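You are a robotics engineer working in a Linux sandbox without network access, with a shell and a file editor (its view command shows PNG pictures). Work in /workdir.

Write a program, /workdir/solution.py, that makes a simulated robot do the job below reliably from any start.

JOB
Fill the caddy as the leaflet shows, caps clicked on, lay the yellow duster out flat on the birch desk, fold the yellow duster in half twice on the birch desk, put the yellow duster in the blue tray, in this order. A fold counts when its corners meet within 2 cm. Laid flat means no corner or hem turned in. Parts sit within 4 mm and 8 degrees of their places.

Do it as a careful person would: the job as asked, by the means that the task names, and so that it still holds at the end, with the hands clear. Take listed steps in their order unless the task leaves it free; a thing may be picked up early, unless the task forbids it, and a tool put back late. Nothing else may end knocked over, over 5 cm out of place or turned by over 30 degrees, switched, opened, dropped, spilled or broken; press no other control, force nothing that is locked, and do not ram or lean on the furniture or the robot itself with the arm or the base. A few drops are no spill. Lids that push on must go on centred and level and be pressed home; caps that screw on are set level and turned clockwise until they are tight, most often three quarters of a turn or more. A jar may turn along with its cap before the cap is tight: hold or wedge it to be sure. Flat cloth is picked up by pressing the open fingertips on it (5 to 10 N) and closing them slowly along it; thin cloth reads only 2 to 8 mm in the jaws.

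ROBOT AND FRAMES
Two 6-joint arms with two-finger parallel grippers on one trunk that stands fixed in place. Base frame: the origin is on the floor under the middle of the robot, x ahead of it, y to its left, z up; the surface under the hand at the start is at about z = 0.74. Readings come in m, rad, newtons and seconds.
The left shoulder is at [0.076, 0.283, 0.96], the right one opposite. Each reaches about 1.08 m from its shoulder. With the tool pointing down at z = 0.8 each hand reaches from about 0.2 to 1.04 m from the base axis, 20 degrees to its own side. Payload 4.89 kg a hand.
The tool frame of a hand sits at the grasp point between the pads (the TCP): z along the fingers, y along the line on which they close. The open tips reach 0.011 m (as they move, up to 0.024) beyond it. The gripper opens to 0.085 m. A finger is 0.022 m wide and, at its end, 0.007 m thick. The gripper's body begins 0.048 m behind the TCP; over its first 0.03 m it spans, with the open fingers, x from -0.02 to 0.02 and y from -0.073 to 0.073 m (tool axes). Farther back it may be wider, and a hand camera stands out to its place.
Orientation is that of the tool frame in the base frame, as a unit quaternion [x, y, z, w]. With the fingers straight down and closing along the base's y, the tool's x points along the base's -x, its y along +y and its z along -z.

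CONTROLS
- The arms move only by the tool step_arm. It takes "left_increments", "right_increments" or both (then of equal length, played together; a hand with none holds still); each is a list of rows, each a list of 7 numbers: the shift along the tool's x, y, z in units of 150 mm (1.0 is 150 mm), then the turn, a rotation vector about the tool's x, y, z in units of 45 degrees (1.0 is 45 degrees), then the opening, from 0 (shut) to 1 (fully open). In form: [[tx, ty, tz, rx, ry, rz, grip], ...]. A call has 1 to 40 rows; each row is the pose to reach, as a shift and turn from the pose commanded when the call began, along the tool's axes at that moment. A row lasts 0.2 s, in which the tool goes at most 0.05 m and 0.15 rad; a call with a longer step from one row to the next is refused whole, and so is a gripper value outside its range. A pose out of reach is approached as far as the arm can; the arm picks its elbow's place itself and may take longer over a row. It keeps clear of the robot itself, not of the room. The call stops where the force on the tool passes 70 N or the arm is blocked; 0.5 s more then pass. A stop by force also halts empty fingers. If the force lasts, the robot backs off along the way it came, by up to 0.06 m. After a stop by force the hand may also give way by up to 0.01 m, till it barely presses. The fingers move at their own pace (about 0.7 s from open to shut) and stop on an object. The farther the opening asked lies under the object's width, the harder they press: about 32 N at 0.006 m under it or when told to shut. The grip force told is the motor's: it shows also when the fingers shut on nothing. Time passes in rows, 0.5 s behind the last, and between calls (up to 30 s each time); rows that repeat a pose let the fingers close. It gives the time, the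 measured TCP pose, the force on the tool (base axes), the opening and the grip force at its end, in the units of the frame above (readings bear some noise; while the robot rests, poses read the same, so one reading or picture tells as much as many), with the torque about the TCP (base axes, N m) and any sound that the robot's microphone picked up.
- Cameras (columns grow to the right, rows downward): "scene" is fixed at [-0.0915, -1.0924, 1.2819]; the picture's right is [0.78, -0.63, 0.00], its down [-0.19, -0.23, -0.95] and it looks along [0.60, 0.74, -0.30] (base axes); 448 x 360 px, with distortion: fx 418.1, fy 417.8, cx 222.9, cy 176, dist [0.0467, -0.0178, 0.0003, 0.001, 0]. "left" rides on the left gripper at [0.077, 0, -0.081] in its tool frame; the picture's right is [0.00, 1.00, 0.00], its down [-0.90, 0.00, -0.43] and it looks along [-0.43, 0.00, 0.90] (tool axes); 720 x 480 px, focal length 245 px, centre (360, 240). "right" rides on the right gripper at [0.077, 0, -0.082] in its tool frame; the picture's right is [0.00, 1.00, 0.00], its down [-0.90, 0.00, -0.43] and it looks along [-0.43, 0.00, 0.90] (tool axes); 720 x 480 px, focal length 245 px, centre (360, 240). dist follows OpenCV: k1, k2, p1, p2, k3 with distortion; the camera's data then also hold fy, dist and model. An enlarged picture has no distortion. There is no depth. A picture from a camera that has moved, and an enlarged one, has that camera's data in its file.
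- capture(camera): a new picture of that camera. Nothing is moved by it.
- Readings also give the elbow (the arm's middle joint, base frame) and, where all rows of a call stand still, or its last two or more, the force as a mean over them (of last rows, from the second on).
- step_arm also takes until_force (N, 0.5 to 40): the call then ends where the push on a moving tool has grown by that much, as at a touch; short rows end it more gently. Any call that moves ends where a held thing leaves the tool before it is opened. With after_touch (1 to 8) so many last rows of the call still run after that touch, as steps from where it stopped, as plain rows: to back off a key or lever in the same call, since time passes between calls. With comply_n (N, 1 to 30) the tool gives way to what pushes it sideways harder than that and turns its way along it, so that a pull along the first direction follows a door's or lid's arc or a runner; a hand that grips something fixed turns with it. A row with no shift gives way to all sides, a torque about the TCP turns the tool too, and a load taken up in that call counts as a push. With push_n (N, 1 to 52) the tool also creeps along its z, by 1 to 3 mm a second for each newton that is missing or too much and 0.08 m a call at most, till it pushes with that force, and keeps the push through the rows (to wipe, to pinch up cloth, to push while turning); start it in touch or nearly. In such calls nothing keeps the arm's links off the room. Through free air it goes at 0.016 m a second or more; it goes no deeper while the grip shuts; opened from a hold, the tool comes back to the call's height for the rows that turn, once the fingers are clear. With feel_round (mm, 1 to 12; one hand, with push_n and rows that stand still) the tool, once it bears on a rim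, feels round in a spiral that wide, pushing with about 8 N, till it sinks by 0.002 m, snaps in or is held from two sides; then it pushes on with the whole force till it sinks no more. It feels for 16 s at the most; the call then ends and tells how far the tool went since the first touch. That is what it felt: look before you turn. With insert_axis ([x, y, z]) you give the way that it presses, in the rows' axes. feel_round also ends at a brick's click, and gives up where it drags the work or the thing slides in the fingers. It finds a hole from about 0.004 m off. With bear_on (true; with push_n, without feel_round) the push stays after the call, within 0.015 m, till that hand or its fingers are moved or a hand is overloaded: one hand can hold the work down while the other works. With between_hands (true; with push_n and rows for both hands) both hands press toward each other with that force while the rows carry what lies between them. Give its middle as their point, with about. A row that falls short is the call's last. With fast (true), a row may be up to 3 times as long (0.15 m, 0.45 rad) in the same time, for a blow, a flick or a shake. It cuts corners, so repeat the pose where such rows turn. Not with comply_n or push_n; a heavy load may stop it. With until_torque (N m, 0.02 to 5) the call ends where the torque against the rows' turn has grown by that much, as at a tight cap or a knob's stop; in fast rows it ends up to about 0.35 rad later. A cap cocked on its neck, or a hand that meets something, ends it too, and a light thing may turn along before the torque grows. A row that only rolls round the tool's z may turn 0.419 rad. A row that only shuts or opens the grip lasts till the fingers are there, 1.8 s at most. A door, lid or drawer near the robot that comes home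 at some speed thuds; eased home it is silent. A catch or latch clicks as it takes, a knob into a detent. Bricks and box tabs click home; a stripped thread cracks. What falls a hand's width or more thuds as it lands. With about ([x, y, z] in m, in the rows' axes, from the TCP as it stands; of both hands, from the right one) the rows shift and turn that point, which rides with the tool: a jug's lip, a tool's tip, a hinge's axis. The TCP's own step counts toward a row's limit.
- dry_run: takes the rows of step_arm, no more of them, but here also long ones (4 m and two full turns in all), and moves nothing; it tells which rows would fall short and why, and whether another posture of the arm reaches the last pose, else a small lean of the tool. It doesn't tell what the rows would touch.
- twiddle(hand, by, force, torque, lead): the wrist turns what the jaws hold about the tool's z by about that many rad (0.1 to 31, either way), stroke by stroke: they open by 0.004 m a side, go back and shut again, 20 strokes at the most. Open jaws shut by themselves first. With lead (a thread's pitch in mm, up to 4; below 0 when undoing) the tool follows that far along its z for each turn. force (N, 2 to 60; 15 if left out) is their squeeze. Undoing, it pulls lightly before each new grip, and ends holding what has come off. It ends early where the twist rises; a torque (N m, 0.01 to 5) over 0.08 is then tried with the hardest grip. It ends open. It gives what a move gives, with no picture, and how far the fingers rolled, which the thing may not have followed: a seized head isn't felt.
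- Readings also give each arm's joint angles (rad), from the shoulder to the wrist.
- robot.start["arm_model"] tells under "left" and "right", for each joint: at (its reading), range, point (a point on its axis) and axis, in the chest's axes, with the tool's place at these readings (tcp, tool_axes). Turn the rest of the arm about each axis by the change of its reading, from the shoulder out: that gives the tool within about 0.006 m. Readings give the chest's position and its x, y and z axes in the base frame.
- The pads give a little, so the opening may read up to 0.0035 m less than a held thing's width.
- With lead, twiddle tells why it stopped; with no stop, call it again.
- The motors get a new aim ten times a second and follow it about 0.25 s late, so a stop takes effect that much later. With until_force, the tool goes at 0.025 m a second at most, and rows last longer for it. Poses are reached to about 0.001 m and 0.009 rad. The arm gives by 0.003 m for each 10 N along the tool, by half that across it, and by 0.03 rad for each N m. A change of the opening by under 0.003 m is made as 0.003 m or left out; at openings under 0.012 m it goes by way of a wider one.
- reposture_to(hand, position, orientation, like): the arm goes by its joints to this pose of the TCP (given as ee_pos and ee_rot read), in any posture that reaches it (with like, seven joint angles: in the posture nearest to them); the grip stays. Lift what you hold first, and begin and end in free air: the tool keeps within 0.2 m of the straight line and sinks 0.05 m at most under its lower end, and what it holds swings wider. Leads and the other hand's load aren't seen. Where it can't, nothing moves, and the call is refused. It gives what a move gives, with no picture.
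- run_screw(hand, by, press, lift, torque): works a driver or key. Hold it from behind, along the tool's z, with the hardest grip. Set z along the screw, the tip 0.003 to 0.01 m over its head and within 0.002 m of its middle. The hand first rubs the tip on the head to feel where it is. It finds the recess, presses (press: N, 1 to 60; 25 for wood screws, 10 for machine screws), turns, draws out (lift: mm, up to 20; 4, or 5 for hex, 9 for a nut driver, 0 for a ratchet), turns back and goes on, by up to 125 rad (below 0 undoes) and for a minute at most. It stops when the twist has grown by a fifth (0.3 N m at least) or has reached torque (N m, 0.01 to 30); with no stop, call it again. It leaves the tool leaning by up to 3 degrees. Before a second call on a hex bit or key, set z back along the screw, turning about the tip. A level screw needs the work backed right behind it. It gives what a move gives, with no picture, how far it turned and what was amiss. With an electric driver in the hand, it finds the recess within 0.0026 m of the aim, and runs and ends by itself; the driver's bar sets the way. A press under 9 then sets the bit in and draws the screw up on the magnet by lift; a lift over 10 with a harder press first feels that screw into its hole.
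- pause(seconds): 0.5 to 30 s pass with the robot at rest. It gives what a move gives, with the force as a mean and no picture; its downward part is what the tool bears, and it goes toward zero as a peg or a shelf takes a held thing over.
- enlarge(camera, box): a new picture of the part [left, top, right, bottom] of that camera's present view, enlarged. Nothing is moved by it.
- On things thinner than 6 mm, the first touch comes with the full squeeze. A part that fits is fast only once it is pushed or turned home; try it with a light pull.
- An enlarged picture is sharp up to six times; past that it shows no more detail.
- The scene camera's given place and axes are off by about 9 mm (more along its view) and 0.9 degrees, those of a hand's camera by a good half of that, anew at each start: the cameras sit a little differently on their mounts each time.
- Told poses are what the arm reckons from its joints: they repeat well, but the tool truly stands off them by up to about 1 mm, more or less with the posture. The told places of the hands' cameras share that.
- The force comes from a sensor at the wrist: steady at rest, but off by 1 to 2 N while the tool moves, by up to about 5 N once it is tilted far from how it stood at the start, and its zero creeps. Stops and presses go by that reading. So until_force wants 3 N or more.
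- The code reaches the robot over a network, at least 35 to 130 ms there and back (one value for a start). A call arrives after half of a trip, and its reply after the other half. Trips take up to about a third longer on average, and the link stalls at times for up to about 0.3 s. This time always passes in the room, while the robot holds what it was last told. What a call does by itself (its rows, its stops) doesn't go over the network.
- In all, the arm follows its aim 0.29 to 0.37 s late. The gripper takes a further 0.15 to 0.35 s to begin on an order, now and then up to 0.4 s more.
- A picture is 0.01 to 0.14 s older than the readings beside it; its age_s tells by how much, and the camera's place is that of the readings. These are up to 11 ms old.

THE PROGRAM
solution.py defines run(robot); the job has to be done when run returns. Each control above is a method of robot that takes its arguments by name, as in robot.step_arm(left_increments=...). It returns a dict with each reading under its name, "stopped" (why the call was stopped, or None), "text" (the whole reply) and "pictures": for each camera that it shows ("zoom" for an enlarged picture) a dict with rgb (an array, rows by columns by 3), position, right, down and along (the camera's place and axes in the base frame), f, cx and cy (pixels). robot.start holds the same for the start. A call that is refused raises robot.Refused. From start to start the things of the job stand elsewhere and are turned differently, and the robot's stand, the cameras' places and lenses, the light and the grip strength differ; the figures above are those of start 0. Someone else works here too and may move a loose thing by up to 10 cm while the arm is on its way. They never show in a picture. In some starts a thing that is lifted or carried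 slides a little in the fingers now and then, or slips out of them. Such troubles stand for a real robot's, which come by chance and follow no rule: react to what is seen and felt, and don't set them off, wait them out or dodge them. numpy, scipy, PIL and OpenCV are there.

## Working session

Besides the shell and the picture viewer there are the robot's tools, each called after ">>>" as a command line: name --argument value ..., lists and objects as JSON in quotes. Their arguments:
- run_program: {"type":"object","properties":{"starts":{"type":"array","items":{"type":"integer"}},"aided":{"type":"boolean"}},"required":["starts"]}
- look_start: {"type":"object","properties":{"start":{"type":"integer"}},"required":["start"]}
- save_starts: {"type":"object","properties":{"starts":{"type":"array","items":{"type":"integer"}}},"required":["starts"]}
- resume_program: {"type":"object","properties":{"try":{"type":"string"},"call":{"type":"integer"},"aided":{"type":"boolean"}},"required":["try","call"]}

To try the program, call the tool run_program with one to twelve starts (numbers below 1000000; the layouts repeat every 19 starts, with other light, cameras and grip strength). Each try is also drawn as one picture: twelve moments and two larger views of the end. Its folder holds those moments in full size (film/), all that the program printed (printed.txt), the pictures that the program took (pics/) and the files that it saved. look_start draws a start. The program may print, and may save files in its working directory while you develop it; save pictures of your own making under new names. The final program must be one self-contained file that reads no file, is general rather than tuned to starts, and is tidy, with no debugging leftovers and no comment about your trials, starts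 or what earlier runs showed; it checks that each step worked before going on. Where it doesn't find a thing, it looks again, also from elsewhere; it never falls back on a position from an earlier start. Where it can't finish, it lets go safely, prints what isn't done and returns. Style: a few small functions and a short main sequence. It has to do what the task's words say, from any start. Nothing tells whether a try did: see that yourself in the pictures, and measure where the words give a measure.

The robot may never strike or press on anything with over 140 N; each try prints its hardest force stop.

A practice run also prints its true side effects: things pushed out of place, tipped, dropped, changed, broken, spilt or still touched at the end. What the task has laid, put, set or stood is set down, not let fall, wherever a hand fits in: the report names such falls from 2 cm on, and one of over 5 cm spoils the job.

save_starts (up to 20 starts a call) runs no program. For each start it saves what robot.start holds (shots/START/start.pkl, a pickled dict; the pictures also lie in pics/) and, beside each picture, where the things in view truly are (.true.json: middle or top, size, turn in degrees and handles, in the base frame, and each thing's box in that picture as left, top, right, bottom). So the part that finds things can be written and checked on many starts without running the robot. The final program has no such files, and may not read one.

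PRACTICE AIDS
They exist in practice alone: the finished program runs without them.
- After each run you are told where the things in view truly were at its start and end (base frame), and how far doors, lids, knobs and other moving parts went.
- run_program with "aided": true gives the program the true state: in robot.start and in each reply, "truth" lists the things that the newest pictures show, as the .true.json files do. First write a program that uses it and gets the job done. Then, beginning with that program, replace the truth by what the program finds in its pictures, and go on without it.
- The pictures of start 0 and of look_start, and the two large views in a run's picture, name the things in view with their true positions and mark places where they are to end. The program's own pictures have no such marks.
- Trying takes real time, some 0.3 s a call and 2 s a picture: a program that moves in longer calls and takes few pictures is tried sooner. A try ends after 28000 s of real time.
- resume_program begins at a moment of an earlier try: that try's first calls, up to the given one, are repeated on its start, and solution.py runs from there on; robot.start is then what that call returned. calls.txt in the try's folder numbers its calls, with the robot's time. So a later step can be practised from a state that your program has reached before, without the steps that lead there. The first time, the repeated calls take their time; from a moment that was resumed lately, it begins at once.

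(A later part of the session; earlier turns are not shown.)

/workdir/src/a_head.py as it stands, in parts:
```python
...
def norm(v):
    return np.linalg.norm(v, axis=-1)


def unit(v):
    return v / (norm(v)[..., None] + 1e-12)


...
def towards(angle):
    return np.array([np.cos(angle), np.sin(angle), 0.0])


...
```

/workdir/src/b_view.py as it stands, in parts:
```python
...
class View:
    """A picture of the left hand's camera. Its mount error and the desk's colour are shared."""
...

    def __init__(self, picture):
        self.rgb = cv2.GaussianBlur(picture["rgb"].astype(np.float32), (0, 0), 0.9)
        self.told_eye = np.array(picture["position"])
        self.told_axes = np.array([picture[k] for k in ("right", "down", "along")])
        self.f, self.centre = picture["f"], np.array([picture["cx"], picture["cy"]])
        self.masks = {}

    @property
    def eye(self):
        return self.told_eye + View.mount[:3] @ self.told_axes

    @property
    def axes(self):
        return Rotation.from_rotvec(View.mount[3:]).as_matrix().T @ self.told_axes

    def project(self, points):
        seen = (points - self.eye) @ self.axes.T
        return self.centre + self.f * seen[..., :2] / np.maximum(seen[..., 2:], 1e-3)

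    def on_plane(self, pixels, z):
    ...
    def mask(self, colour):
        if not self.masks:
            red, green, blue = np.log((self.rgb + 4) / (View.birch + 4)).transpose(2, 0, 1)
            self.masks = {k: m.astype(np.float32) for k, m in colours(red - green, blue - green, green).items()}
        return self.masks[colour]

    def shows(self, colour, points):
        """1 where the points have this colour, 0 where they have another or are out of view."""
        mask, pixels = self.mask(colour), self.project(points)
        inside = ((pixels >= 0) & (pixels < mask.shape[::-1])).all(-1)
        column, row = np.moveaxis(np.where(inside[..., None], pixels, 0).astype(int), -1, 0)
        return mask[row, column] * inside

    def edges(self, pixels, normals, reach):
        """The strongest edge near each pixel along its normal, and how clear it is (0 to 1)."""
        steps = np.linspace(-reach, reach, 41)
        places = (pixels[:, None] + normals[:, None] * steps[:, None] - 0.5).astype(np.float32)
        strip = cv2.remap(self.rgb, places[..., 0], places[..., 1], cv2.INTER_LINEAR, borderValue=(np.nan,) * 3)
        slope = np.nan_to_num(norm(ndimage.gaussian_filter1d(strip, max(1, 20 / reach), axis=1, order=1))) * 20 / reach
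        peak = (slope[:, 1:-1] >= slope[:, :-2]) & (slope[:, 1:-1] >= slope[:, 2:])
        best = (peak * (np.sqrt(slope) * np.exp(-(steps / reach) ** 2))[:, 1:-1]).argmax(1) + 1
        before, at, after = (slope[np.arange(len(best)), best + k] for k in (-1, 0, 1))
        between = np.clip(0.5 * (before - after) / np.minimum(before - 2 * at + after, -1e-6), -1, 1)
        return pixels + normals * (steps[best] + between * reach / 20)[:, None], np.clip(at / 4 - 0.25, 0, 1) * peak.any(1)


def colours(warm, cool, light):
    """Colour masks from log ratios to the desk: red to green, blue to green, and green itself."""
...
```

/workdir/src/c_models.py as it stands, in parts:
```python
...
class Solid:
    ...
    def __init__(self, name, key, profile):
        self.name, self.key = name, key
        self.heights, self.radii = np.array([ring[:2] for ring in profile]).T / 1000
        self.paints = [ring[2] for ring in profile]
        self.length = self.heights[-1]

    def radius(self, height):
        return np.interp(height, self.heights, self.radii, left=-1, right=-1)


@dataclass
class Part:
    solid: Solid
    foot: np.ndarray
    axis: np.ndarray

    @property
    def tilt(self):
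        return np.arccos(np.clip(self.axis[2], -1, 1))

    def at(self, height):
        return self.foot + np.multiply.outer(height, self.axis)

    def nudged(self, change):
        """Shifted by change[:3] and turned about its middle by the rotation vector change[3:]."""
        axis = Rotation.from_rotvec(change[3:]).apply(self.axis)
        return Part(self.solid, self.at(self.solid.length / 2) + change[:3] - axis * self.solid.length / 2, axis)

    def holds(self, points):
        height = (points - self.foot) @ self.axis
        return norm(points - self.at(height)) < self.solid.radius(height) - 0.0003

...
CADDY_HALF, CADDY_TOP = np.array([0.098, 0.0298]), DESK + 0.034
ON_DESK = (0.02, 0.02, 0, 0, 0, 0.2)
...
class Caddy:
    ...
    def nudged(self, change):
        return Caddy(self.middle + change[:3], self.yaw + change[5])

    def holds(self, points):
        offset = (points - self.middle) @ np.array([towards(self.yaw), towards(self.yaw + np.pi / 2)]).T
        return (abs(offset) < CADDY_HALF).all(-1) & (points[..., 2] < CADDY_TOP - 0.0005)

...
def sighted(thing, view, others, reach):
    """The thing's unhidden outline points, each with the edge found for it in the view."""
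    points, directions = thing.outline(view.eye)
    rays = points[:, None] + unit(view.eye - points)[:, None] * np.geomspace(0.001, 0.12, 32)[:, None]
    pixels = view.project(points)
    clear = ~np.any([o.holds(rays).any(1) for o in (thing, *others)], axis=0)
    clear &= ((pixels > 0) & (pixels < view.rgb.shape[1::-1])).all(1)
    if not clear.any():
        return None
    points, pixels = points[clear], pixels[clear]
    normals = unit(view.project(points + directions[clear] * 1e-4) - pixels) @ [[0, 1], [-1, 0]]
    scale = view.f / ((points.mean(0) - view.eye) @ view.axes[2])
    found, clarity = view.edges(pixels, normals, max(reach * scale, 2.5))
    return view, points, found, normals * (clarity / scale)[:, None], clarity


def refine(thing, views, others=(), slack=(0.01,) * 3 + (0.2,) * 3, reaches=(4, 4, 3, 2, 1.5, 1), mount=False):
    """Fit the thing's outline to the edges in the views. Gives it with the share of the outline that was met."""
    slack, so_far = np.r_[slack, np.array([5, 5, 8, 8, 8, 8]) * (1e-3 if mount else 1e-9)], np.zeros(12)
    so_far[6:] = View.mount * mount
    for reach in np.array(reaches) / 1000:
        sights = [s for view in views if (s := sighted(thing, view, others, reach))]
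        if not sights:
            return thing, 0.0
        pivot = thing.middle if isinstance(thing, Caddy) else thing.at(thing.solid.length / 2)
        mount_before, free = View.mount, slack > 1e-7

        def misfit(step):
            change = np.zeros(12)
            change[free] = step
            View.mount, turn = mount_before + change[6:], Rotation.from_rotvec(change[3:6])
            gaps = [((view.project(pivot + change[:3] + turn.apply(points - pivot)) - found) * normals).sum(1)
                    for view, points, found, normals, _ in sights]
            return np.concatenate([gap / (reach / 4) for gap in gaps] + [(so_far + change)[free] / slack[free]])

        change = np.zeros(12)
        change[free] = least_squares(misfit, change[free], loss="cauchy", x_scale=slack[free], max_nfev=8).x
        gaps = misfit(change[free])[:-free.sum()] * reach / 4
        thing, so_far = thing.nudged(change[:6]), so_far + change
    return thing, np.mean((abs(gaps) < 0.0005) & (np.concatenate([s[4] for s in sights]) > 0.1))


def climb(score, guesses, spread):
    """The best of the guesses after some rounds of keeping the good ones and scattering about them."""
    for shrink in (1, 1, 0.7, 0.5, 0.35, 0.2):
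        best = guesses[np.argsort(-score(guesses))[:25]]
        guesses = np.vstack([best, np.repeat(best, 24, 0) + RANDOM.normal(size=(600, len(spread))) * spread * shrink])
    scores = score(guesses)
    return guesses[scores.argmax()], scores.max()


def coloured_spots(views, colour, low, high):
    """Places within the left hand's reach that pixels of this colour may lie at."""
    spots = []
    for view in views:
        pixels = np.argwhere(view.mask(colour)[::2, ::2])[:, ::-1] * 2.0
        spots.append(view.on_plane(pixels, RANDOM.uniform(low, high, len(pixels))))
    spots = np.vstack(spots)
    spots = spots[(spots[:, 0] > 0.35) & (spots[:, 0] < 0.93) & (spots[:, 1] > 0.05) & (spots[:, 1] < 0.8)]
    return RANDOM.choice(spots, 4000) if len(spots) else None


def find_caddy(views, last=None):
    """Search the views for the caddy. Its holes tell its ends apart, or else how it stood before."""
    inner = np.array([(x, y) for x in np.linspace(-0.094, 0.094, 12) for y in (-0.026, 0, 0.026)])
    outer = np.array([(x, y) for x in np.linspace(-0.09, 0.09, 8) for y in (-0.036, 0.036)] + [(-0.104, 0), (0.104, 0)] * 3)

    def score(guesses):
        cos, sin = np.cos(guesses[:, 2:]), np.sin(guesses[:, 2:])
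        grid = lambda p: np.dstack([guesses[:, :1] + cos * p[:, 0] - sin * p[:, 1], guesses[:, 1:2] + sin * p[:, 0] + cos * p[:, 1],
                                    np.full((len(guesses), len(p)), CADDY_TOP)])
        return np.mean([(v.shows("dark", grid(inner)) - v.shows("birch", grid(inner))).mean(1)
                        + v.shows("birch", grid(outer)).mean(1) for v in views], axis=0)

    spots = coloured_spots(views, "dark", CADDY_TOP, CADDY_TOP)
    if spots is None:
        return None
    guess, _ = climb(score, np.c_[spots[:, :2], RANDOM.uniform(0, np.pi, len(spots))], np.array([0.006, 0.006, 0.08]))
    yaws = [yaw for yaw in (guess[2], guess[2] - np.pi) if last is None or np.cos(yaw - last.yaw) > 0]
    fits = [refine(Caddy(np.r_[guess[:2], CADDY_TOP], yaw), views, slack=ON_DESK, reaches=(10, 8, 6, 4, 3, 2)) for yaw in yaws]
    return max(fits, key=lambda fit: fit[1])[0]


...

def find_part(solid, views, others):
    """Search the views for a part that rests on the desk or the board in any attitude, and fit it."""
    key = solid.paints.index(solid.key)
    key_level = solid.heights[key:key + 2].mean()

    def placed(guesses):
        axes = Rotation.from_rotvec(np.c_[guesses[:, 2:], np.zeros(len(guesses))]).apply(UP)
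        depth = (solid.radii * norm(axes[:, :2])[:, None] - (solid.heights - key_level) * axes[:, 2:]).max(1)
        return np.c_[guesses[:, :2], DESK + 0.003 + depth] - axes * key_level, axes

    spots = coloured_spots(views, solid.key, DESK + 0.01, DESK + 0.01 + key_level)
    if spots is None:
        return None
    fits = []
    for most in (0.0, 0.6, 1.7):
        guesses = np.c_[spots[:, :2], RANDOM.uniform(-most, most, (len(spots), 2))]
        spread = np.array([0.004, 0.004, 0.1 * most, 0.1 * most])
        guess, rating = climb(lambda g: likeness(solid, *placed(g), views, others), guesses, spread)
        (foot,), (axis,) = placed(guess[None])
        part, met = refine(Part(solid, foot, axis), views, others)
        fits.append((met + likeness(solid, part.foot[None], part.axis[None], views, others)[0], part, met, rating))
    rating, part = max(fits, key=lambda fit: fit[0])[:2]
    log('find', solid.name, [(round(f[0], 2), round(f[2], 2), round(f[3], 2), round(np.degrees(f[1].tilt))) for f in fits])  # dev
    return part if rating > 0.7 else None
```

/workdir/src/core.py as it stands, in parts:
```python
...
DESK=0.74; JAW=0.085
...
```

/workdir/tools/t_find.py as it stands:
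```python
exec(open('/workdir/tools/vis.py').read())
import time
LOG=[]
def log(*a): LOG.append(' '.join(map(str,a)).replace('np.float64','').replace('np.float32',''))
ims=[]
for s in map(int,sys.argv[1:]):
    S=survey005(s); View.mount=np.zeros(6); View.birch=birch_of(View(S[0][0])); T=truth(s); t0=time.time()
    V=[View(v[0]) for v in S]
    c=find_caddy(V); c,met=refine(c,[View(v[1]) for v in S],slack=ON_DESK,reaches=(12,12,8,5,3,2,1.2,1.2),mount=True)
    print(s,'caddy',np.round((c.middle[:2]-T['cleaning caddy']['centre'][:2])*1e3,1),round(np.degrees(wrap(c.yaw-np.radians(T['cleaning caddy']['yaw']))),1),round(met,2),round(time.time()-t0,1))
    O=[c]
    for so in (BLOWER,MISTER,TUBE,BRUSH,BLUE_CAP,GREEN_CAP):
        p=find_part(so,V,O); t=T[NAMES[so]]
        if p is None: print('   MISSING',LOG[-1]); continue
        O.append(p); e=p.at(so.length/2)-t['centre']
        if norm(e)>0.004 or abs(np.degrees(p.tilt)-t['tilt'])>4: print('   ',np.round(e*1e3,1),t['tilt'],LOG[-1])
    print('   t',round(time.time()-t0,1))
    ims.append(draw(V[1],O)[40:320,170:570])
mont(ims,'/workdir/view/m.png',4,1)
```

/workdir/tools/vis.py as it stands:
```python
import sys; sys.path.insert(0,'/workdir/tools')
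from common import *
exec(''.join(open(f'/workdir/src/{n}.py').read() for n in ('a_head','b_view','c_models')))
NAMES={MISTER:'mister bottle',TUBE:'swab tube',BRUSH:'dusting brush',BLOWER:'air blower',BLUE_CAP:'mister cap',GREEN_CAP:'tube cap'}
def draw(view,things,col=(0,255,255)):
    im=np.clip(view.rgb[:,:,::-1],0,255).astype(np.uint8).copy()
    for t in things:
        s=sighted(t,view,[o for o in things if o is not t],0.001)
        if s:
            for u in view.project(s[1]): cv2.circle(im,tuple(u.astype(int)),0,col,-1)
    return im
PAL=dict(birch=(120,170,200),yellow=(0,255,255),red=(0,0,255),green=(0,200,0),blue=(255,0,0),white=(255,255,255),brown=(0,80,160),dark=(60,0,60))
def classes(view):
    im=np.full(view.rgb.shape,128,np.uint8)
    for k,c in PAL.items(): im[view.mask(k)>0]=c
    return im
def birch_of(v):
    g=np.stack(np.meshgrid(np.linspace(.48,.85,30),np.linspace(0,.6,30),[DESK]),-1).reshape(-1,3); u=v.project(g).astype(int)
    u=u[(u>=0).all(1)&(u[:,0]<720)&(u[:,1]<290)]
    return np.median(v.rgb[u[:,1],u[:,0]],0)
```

```bash
cd /workdir; python3 - <<'E'
s=open('src/b_view.py').read()
s=s.replace('''            self.masks = {k: m.astype(np.float32) for k, m in colours(red - green, blue - green, green).items()}
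''','''            for name, mask in colours(red - green, blue - green, green).items():
                self.masks[name] = cv2.morphologyEx(mask.astype(np.float32), cv2.MORPH_OPEN, np.ones((3, 3)))
''')
s=s.replace('''    def edges(self''','''    def explain(self, part):
        """Take a part's pixels out of the colour masks, so that no other part is seen in them."""
        points, _, _ = part.solid.skin(part.foot[None], part.axis[None], grown=0.002)
        for mask in self.masks.values():
            cv2.fillConvexPoly(mask, cv2.convexHull(self.project(points[0]).astype(np.int32)), 0.5)

    def edges(self''')
s=s.replace('''"""1 where the points have this colour, 0 where they have another or are out of view."""''','''"""1 where the points have this colour, 0 where they have another, 0.5 where they can't be seen."""''').replace("return mask[row, column] * inside","return np.where(inside, mask[row, column], 0.5)")
open('src/b_view.py','w').write(s)
s=open('src/c_models.py').read()
s=s.replace('''        self.length = self.heights[-1]
''','''        self.length = self.heights[-1]
        corners = np.vstack([(0, 0), np.c_[self.heights, self.radii], (self.length, 0)])
        patches = []
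        for paint, low, high in zip([self.paints[0], *self.paints[:-1], self.paints[-2]], corners, corners[1:]):
            count = int(norm(high - low) / 0.007) + 1
            for height, radius in low + np.outer((np.arange(count) + 0.5) / count, high - low):
                turns = np.linspace(0, 2 * np.pi, int(radius * 700) + 3, endpoint=False) + height * 99
                rise, flare = (high - low) * radius * 2 * np.pi / count / len(turns)
                patches += [(towards(a) * radius + UP * height, towards(a) * rise - UP * flare, paint) for a in turns]
        self.spots, self.facings, self.spot_paints = map(np.array, zip(*patches))

    def skin(self, feet, axes, grown=0.0):
        """For each place: points all over the surface, their outward area vectors and their colours."""
        side = unit(np.cross(axes, [0.9, 0.43, 0.07]))
        frames = np.stack([side, np.cross(axes, side), axes], 1)
        return feet[:, None] + (self.spots + unit(self.facings) * grown) @ frames, self.facings @ frames, self.spot_paints
''')
i=s.index('def refine('); j=s.index('def climb(')
s=s[:i]+'''def refine(thing, views, others=(), slack=(0.01,) * 3 + (0.2,) * 3, reaches=(4, 4, 3, 2, 1.5, 1)):
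    """Fit the thing's outline to the edges in the views. Gives it with the share of the outline that was met."""
    slack, so_far = np.array(slack), np.zeros(6)
    for reach in np.array(reaches) / 1000:
        sights = [s for view in views if (s := sighted(thing, view, others, reach))]
        if not sights:
            return thing, 0.0
        pivot = thing.middle

        def misfit(step):
            shift, turn = (step * slack)[:3], Rotation.from_rotvec((step * slack)[3:])
            gaps = [((view.project(pivot + shift + turn.apply(points - pivot)) - found) * normals).sum(1) * clarity
                    for view, points, found, normals, clarity in sights]
            return np.concatenate(gaps + [so_far + step])

        step = least_squares(misfit, np.zeros(6), loss="cauchy", max_nfev=8).x
        met = (abs(misfit(step)[:-6]) < 2) & (np.concatenate([s[4] for s in sights]) > 0.1)
        thing, so_far = thing.nudged(step * slack), so_far + step
    return thing, met.mean()


'''+s[j:]
s=s.replace('''    scale = view.f / ((points.mean(0) - view.eye) @ view.axes[2])
    found, clarity = view.edges(pixels, normals, max(reach * scale, 2.5))
    return view, points, found, normals * (clarity / scale)[:, None], clarity''','''    span = max(reach * view.f / ((points.mean(0) - view.eye) @ view.axes[2]), 2.0)
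    found, clarity = view.edges(pixels, normals, span)
    return view, points, found, normals * 4 / span, clarity''')
s=s.replace('''    def at(self, height):''','''    @property
    def middle(self):
        return self.at(self.solid.length / 2)

    def at(self, height):''').replace("self.at(self.solid.length / 2) + change[:3]","self.middle + change[:3]")
s=s.replace('''        return np.mean([(v.shows("dark", grid(inner)) - v.shows("birch", grid(inner))).mean(1)
                        + v.shows("birch", grid(outer)).mean(1) for v in views], axis=0)''','''        return ((view.shows("dark", grid(inner)) - view.shows("birch", grid(inner))).mean(1)
                + view.shows("birch", grid(outer)).mean(1))''')
s=s.replace('def find_caddy(views, last=None):\n    """Search the views','def find_caddy(view, slack, others=()):\n    """Search a view').replace(", or else how it stood before","").replace('coloured_spots(views, "dark"','coloured_spots([view], "dark"')
i=s.index('    yaws = ['); j=s.index('def find_part')
s=s[:i]+'''    fits = [refine(Caddy(np.r_[guess[:2], CADDY_TOP], yaw), [view], others, slack, (12, 10, 8, 6, 4, 3, 2, 1.2))
            for yaw in (guess[2], guess[2] - np.pi)]
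    log('caddy', [round(f[1], 2) for f in fits])  # dev
    caddy, met = max(fits, key=lambda fit: fit[1])
    return caddy if met > 0.7 else None


def calibrate(views):
    """Find the camera's mount error from several views of the caddy. Gives the caddy, or None if they disagree."""
    corners = lambda caddy: caddy.at(CADDY_HALF[0] * np.array([1, 1, -1, -1]), CADDY_HALF[1] * np.array([1, -1, 1, -1]))
    found = [(view, caddy) for view in views if (caddy := find_caddy(view, (0.02, 0.02, 0.02, 0, 0, 0.2)))]
    if len(found) < 3:
        return None
    seen, first = [(view, view.project(corners(caddy))) for view, caddy in found], found[0][1]

    def misfit(guess):
        View.mount, points = guess[:6], corners(Caddy(np.r_[guess[6:8], CADDY_TOP], guess[8]))
        gaps = [(view.project(points) - pixels).ravel() / view.f / 0.001 for view, pixels in seen]
        return np.concatenate(gaps + [guess[:6] / (0.005, 0.005, 0.008, 0.008, 0.008, 0.008)])

    guess = least_squares(misfit, np.r_[View.mount, first.middle[:2], first.yaw], loss="soft_l1", x_scale=0.01).x
    log('calibrate', len(found), np.round(guess * 1e3, 1), np.round(np.percentile(abs(misfit(guess)), [50, 90, 100]), 2))  # dev
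    if np.median(abs(misfit(guess))) > 2:
        View.mount = np.zeros(6)
        return None
    return Caddy(np.r_[guess[6:8], CADDY_TOP], guess[8])


def likeness(solid, feet, axes, views):
    """For each place: the share of the solid's seen surface that has the right colour, less the share that has not."""
    points, facings, paints = solid.skin(feet, axes)
    total, seen = 0, 0
    for view in views:
        areas = np.maximum(facings @ unit(view.eye - feet)[..., None], 0)[..., 0]
        for paint in sorted({*paints} - {None}):
            area = areas[:, paints == paint] * (2 if paint == solid.key else 1)
            total, seen = total + (area * (2 * view.shows(paint, points[:, paints == paint]) - 1)).sum(1), seen + area.sum(1)
    return total / seen


'''+s[j:]
i=s.index('    fits = []\n    for most');
s=s[:i]+'''    fits = []
    for most in (0.0, 0.5, 1.7):
        guesses = np.c_[spots[:, :2], RANDOM.uniform(-most, most, (len(spots), 2))]
        spread = np.array([0.004, 0.004, 0.1 * most, 0.1 * most])
        guess, rating = climb(lambda g: likeness(solid, *placed(g), views), guesses, spread)
        (foot,), (axis,) = placed(guess[None])
        part, met = refine(Part(solid, foot, axis), views, others)
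        fits.append((met + likeness(solid, part.foot[None], part.axis[None], views)[0], part, met, rating))
    rating, part = max(fits, key=lambda fit: fit[0])[:2]
    log('find', solid.name, [(round(f[0], 2), round(f[2], 2), round(f[3], 2), round(np.degrees(f[1].tilt))) for f in fits])  # dev
    return part if rating > 0.6 else None


'''
s=s.replace("RANDOM.choice(spots, 4000)","RANDOM.choice(spots, 2500)").replace("np.argwhere(view.mask(colour)[::2, ::2])","np.argwhere(view.mask(colour)[::2, ::2] == 1)")
open('src/c_models.py','w').write(s)
s=open('tools/t_find.py').read()
s=s.replace("c=find_caddy(V); c,met=refine(c,[View(v[1]) for v in S],slack=ON_DESK,reaches=(12,12,8,5,3,2,1.2,1.2),mount=True)","c=calibrate([View(v[1]) for v in S]); met=0\n    if c is None: print(s,'FAIL',LOG[-4:]); continue").replace("round(met,2)","LOG[-1][-20:]").replace("O.append(p); e=","[v.explain(p) for v in V]; O.append(p); e=").replace("    print('   t',round(time.time()-t0,1))\n","")
open('tools/t_find.py','w').write(s)
E
time python3 tools/t_find.py 0 1 2 3 5 6 8 9 15 16 17 18
```

```text
0 caddy [-4.4 -4. ] 177.0  1.1  393.38 484.5 ] 0.4
    [-6.1 -1.7 -9.2] 57 find air blower [((1.49), (0.95), (0.47), 3), ((1.69), (0.96), (0.64), 47), ((1.74), (0.88), (0.88), 105)]
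    [-5.1  8.7 -1.3] 0 find mister bottle [((1.39), (0.98), (0.44), 1), ((1.37), (0.95), (0.49), 11), ((1.37), (0.98), (0.48), 8)]
    [-0.7  5.4  1. ] 0 find swab tube [((1.39), (0.99), (0.46), 2), ((1.33), (0.99), (0.53), 8), ((1.33), (0.99), (0.53), 8)]
    [106.6  11.4 -30.6] 0 find brush [((1.37), (0.82), (0.67), 5), ((1.41), (0.85), (0.67), 12), ((1.44), (0.84), (0.74), 70)]
    [-2.1  9.9 -3.5] 0 find mister cap [((1.67), (1.0), (0.76), 1), ((1.66), (1.0), (0.84), 1), ((1.69), (1.0), (0.85), 3)]
    [-9.9  9.  -7.4] 21 find tube cap [((1.79), (1.0), (0.76), 15), ((1.79), (0.95), (0.73), 6), ((1.75), (0.95), (0.78), 77)]
1 FAIL ['caddy [(1.0), (1.0)]', 'caddy [(1.0), (1.0)]', 'caddy [(0.86), (0.94)]', 'calibrate 3 [ -50.6  -15.    -3.   -44.3  117.8   -2.   798.9  475.  1906. ] [  5.38 430.73 487.46]']
2 caddy [-0.5  1.1] 0.1 .8] [0.17 0.45 0.71] 0.4
    [74.1 24.   2.6] 0 find brush [((1.38), (0.75), (0.78), 3), ((1.34), (0.68), (0.8), 5), ((1.37), (0.67), (0.79), 6)]
3 caddy [-1.4  1.8] 0.1 03] [0.16 0.5  1.36] 0.5
    [-2.   2.2  3.2] 0 find swab tube [((1.29), (0.95), (0.3), 3), ((1.31), (0.95), (0.34), 5), ((0.77), (0.73), (0.16), 93)]
    [124.5 108.8 -55.5] 0 find brush [((1.5), (0.86), (0.74), 4), ((1.48), (0.82), (0.77), 21), ((1.65), (0.96), (0.79), 93)]
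    [-2.2  1.1 -0.5] 0 find tube cap [((1.84), (1.0), (0.9), 2), ((1.85), (1.0), (0.95), 2), ((1.9), (1.0), (0.95), 91)]
5 caddy [-2.2  0.6] 0.2 03] [0.28 0.84 1.39] 0.4
    [-2.2  2.1  6.8] 0 find swab tube [((1.39), (0.94), (0.43), 3), ((1.46), (0.97), (0.47), 7), ((1.3), (0.93), (0.44), 3)]
    [111.8  -6.6 -40.7] 0 find brush [((1.52), (0.77), (0.78), 3), ((1.54), (0.8), (0.86), 25), ((1.66), (0.97), (0.86), 101)]
    [-2.9 -1.   1.2] 0 find tube cap [((1.83), (1.0), (0.92), 1), ((1.82), (1.0), (0.96), 1), ((1.88), (0.99), (0.93), 96)]
6 caddy [-1.7 -2.4] -2.0 . ] [0.64 2.25 2.79] 0.4
    [-0.5  6.  -0.5] 0 find air blower [((1.52), (1.0), (0.58), 0), ((1.52), (1.0), (0.61), 0), ((1.52), (1.0), (0.6), 0)]
    [2.9 6.3 2.2] 90 find swab tube [((0.92), (0.89), (0.1), 1), ((1.16), (0.83), (0.3), 45), ((1.78), (0.97), (0.84), 94)]
    [135.7  27.5 -54.4] 0 find brush [((1.28), (0.75), (0.64), 1), ((1.45), (0.79), (0.74), 17), ((1.58), (0.91), (0.82), 101)]
    [ 1.   4.5 -0.8] 0 find tube cap [((1.87), (1.0), (0.9), 3), ((1.89), (1.0), (0.98), 1), ((1.86), (1.0), (0.97), 2)]
8 caddy [-1.5  0.2] 0.2  1.12 428.36 471.74] 0.7
    [-1.  -0.9  9.3] 0 find swab tube [((1.7), (0.98), (0.62), 1), ((1.7), (0.98), (0.64), 2), ((1.66), (0.97), (0.63), 2)]
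    [102.2  43.3  -1.8] 0 find brush [((1.36), (0.78), (0.68), 1), ((1.4), (0.83), (0.69), 7), ((0.93), (0.38), (0.58), 132)]
    [-2.1 -2.2 -2.4] 89 find mister cap [((1.75), (1.0), (0.55), 16), ((1.75), (1.0), (0.77), 19), ((1.72), (1.0), (0.76), 19)]
9 caddy [1.9 0.2] 178.3  1.17 384.28 454.46] 0.5
    [-4.5  7.2  0.3] 85 find air blower [((0.73), (0.75), (0.12), 1), ((1.05), (0.75), (0.29), 46), ((1.44), (0.89), (0.61), 90)]
    [-0.7  5.8  6.1] 0 find swab tube [((1.22), (0.96), (0.34), 2), ((1.51), (1.0), (0.41), 6), ((1.5), (0.99), (0.39), 6)]
    [ 94.7 112.4   1.3] 0 find brush [((1.35), (0.78), (0.65), 3), ((1.41), (0.8), (0.76), 23), ((1.43), (0.81), (0.75), 24)]
    [ 3.3  5.4 -1.1] 19 find mister cap [((1.44), (0.96), (0.55), 11), ((1.43), (0.97), (0.58), 16), ((1.42), (0.98), (0.59), 16)]
    [-1.4  4.8  1.2] 0 find tube cap [((1.76), (1.0), (0.8), 4), ((1.74), (1.0), (0.83), 7), ((1.83), (0.99), (0.87), 90)]
15 caddy [-1.3  0.2] -0.1 02] [0.09 0.3  0.89] 0.5
    [-1.6 -1.2  5.3] 0 find swab tube [((1.64), (0.98), (0.52), 0), ((1.63), (0.99), (0.56), 4), ((1.67), (0.97), (0.56), 2)]
16 caddy [-0.3  0.6] -0.1 03] [0.19 0.55 0.82] 0.5
    [2.6 3.1 0.1] 0 find air blower [((1.45), (0.99), (0.48), 1), ((1.45), (0.99), (0.5), 1), ((1.45), (0.99), (0.5), 1)]
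    [1.8 0.8 6.4] 0 find swab tube [((1.47), (0.98), (0.38), 4), ((1.36), (0.96), (0.41), 6), ((1.36), (0.97), (0.41), 5)]
    [115.9  89.5 -52.5] 0 find brush [((1.38), (0.85), (0.6), 3), ((1.43), (0.85), (0.64), 30), ((1.6), (0.96), (0.73), 92)]
    [ 3.9  0.5 -0.6] 90 find mister cap [((1.58), (1.0), (0.59), 2), ((1.47), (0.99), (0.61), 27), ((1.44), (0.98), (0.64), 31)]
    [ 0.5  1.3 -0.8] 0 find tube cap [((1.84), (1.0), (0.87), 1), ((1.81), (1.0), (0.89), 3), ((1.84), (0.99), (0.9), 87)]
17 FAIL ['find tube cap [((1.84), (1.0), (0.87), 1), ((1.81), (1.0), (0.89), 3), ((1.84), (0.99), (0.9), 87)]', 'caddy [(1.0), (0.37)]', 'caddy [(1.0), (0.56)]', 'caddy [(0.52), (0.62)]']
18 caddy [-0.4 -0.3] -0.3  0.62 426.48 467.57] 0.6
    [ 6.1  0.1 -0.2] 90 find swab tube [((0.82), (0.92), (-0.11), 4), ((1.3), (0.9), (0.36), 45), ((1.74), (0.92), (0.83), 90)]
    [128.2  73.4 -48.7] 0 find brush [((1.36), (0.75), (0.72), 3), ((1.5), (0.84), (0.72), 25), ((1.59), (0.9), (0.78), 88)]
real	1m37.930s
user	1m32.835s
sys	0m2.678s
```

```bash
cd /workdir; python3 - <<'E'
s=open('src/c_models.py').read()
s=s.replace('''        met = (abs(misfit(step)[:-6]) < 2) & (np.concatenate([s[4] for s in sights]) > 0.1)
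''','''        clarity = np.concatenate([sight[4] for sight in sights])
        met = clarity * (abs(misfit(step)[:-6]) < 1.5 * clarity)
''').replace("view.axes[2]), 2.0)","view.axes[2]), 2.5)")
s=s.replace('''    def holds(self, points):
        offset''','''    def hull(self, grown=0.0):
        top = self.at((CADDY_HALF[0] + grown) * np.array([1, 1, -1, -1]), (CADDY_HALF[1] + grown) * np.array([1, -1, 1, -1]))
        return np.vstack([top, top - UP * (CADDY_TOP - DESK)])

    def holds(self, points):
        offset''').replace('''    def holds(self, points):
        height''','''    def hull(self, grown=0.0):
        return self.solid.skin(self.foot[None], self.axis[None], grown)[0][0]

    def holds(self, points):
        height''')
s=s.replace('''    corners = lambda caddy: caddy.at(CADDY_HALF[0] * np.array([1, 1, -1, -1]), CADDY_HALF[1] * np.array([1, -1, 1, -1]))
''','').replace("corners(caddy)","caddy.hull()[:4]").replace("corners(Caddy(np.r_[guess[6:8], CADDY_TOP], guess[8]))","Caddy(np.r_[guess[6:8], CADDY_TOP], guess[8]).hull()[:4]").replace("met > 0.7 else","met > 0.6 else").replace("np.median(abs(misfit(guess))) > 2","np.percentile(abs(misfit(guess)), 90) > 3")
open('src/c_models.py','w').write(s)
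s=open('src/b_view.py').read()
i=s.index('    def explain'); j=s.index('    def edges')
s=s[:i]+'''    def explain(self, hull, colours):
        """Take a thing's pixels out of these colours' masks, so that nothing else is seen in them."""
        for colour in colours:
            cv2.fillConvexPoly(self.mask(colour), cv2.convexHull(self.project(hull).astype(np.int32)), 0.5)

'''+s[j:]
open('src/b_view.py','w').write(s)
s=open('tools/t_find.py').read()
s=s.replace("v.explain(p)","v.explain(p.hull(0.002),{*so.paints,'dark'}-{None})").replace("    O=[c]\n","    O=[c]; [v.explain(c.hull(0.008),('dark','brown')) for v in V]\n").replace("norm(e)>0.004 or abs(np.degrees(p.tilt)-t['tilt'])>4","norm(e)>0.007 or abs(np.degrees(p.tilt)-t['tilt'])>10")
open('tools/t_find.py','w').write(s)
E
(python3 tools/t_find.py 0 1 2 3 5 6 > /tmp/a & python3 tools/t_find.py 8 9 15 16 17 18 >/tmp/b; wait; cat /tmp/a /tmp/b)
```

```text
0 FAIL ['caddy [(0.8), (0.8)]', 'caddy [(0.75), (0.93)]', 'caddy [(0.88), (0.88)]', 'calibrate 3 [  -26.6   -17.9    -2.3   -38.9    66.7    -2.2   745.4   486.2 -1452.9] [  3.12 459.55 486.21]']
1 FAIL ['caddy [(1.0), (1.0)]', 'caddy [(1.0), (1.0)]', 'caddy [(0.86), (0.92)]', 'calibrate 3 [ -51.2  -13.9   -3.   -42.4  119.1   -2.   799.   475.3 1905.8] [  4.82 432.29 486.46]']
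2 caddy [-0.5  1.1] 0.1 .8] [0.17 0.45 0.71] 0.6
    [-197.3  204.1    3.9] 0 find brush [((0.92), (0.36), (0.58), 3), ((0.72), (0.17), (0.58), 7), ((0.73), (0.17), (0.58), 11)]
3 caddy [-1.4  1.8] 0.1 03] [0.16 0.5  1.36] 0.5
    [-174.2 -122.    -4.8] 0 find brush [((0.78), (0.22), (0.58), 5), ((0.82), (0.27), (0.65), 32), ((0.79), (0.23), (0.58), 6)]
5 caddy [-2.2  0.6] 0.2 03] [0.28 0.84 1.39] 0.5
6 caddy [-2.5 -0. ] -1.3 . ] [0.61 2.03 3.65] 0.5
    [-210.4  243.7   -8.5] 0 find brush [((0.66), (0.22), (0.48), 1), ((0.78), (0.24), (0.56), 58), ((0.71), (0.26), (0.65), 152)]
8 FAIL ['caddy [(1.0), (1.0)]', 'caddy [(0.46), (0.97)]', 'caddy [(0.32), (0.94)]', 'calibrate 3 [-5.9000e+00  7.2000e+00 -9.0000e-01 -1.3000e+00  1.1600e+01  4.6000e+00\n  7.3950e+02  4.2430e+02  4.5581e+03] [  1.12 428.12 472.41]']
9 FAIL ['caddy [(1.0), (1.0)]', 'caddy [(0.34), (1.0)]', 'caddy [(0.49), (0.96)]', 'calibrate 3 [-1.1000e+00 -1.0000e-01 -1.6423e+03 -1.4580e+02 -1.9200e+01 -1.5000e+00\n  1.1823e+03  5.4770e+02  1.2451e+03] [114.72 323.53 415.02]']
15 caddy [-1.3  0.2] -0.1 02] [0.09 0.3  0.89] 0.6
    [-1.4 -1.3  8.4] 0 find swab tube [((1.43), (0.74), (0.53), 1), ((1.51), (0.8), (0.56), 1), ((1.41), (0.76), (0.57), 3)]
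16 caddy [-0.4  0.5] -0.0 03] [0.09 0.2  0.86] 0.6
    [1.7 1.3 7.4] 0 find swab tube [((1.15), (0.71), (0.39), 5), ((1.12), (0.72), (0.41), 6), ((1.13), (0.72), (0.41), 5)]
    [1.3 0.3 6.5] 90 find mister cap [((1.2), (0.65), (0.58), 3), ((1.25), (0.67), (0.63), 3), ((1.35), (0.86), (0.61), 25)]
17 caddy [  1.3 -12.9] -8.2  [ 0.52  1.42 15.92] 0.6
    [-12.   19.5 -14.6] 0 find air blower [((1.07), (0.69), (0.3), 1), ((1.07), (0.7), (0.31), 1), ((1.07), (0.7), (0.31), 1)]
    [-12.8   8.7 -10.1] 0 find mister bottle [((0.79), (0.64), (0.15), 4), ((0.45), (0.38), (0.12), 35), ((0.62), (0.49), (0.21), 119)]
    [ 7.6 11.2 -3. ] 0 find swab tube [((1.0), (0.73), (0.38), 2), ((1.1), (0.75), (0.44), 6), ((1.0), (0.67), (0.41), 138)]
    [-164.8  265.3  -24.2] 0 find brush [((0.86), (0.24), (0.64), 6), ((1.03), (0.29), (0.76), 42), ((1.01), (0.26), (0.77), 73)]
    [16.4 22.4  5.2] 89 find mister cap [((1.06), (0.66), (0.4), 12), ((1.06), (0.66), (0.43), 12), ((1.07), (0.68), (0.43), 12)]
    [ 5.7 25.5 -8.5] 15 find tube cap [((1.28), (0.72), (0.6), 11), ((1.37), (0.71), (0.63), 19), ((1.12), (0.67), (0.63), 84)]
18 caddy [-0.7 -1. ] -0.5 03] [0.47 0.79 0.92] 0.6
    [-174.4  195.1  -26.2] 0 find brush [((0.83), (0.35), (0.52), 2), ((0.89), (0.34), (0.64), 38), ((0.96), (0.37), (0.65), 46)]
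```

```bash
cd /workdir; python3 - <<'E'
s=open('src/c_models.py').read()
s=s.replace("(points[..., 2] < CADDY_TOP - 0.0005)","(points[..., 2] < self.middle[2] - 0.0005)")
i=s.index('def likeness'); j=s.index('def find_part')
s=s[:i]+'''def likeness(solid, feet, axes, views):
    """For each place, from -1 to 1: how far the solid's seen surface has the right colours, and its surroundings others."""
    points, facings, paints = solid.skin(feet, axes)
    total, seen = 0, 0
    for view in views:
        areas = np.maximum(facings @ unit(view.eye - feet)[..., None], 0)[..., 0]
        side = unit(np.cross(axes, view.eye - feet))[:, None]
        for paint in sorted({*paints} - {None}):
            here = paints == paint
            area, levels = areas[:, here] * (2 if paint == solid.key else 1), np.unique(solid.spots[here, 2].round(2))
            spine, reach = feet[:, None] + axes[:, None] * levels[:, None], side * (solid.radii.max() + 0.005)
            spill = np.mean([view.shows(paint, spine + k * reach) for k in (-1, 1)], axis=(0, 2))
            total += (area * (2 * view.shows(paint, points[:, here]) - 1 - spill[:, None])).sum(1)
            seen += area.sum(1)
    return total / seen


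'''+s[j:]
open('src/c_models.py','w').write(s)
E
(python3 tools/t_find.py 0 1 2 3 5 6 > /tmp/a & python3 tools/t_find.py 8 9 15 16 17 18 >/tmp/b; wait; cat /tmp/a /tmp/b)
```

```text
0 caddy [-2.8  0.7] 0.3 03] [0.21 0.5  1.31] 0.6
    [-2.7  1.   7.8] 0 find swab tube [((1.25), (0.79), (0.32), 7), ((0.9), (0.68), (0.36), 2), ((0.93), (0.69), (0.36), 2)]
1 caddy [1.3 0.7] 0.5 03] [0.15 0.49 0.87] 0.5
2 caddy [-0.5  1.1] 0.1 .8] [0.17 0.45 0.71] 0.4
3 caddy [-1.4  1.8] 0.1 03] [0.16 0.5  1.36] 0.5
5 caddy [-2.2  0.6] 0.2 03] [0.28 0.84 1.39] 0.5
6 caddy [-1.  -0.1] -0.4 03] [0.17 0.7  2.08] 0.4
8 caddy [-1.2 -0.1] -0.0 03] [0.22 0.6  1.6 ] 0.6
    [-0.5 -0.5 11.1] 0 find swab tube [((1.47), (0.8), (0.56), 1), ((1.5), (0.82), (0.57), 1), ((1.43), (0.79), (0.55), 3)]
    [-2.9 -1.  -2.9] 89 find mister cap [((1.54), (0.79), (0.56), 18), ((1.47), (0.75), (0.78), 18), ((1.57), (0.84), (0.77), 19)]
9 caddy [-0.4 -0.1] 0.0 03] [0.28 0.62 1.14] 0.5
15 caddy [-1.3  0.2] -0.1 02] [0.09 0.3  0.89] 0.3
16 caddy [ 0.4 -0. ] -0.1 03] [0.25 0.7  1.14] 0.4
    [-0.2  1.6  9.1] 0 find swab tube [((1.2), (0.74), (0.28), 3), ((1.14), (0.73), (0.37), 6), ((1.13), (0.72), (0.35), 6)]
17 FAIL ['find tube cap [((1.82), (0.97), (0.88), 0), ((1.83), (0.97), (0.91), 1), ((1.63), (0.75), (0.94), 88)]', 'caddy [(0.41), (0.45)]', 'caddy [(1.0), (0.48)]', 'caddy [(0.97), (0.45)]']
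18 caddy [-0.1 -1. ] -0.5 .8] [0.28 0.75 1.17] 0.4
```

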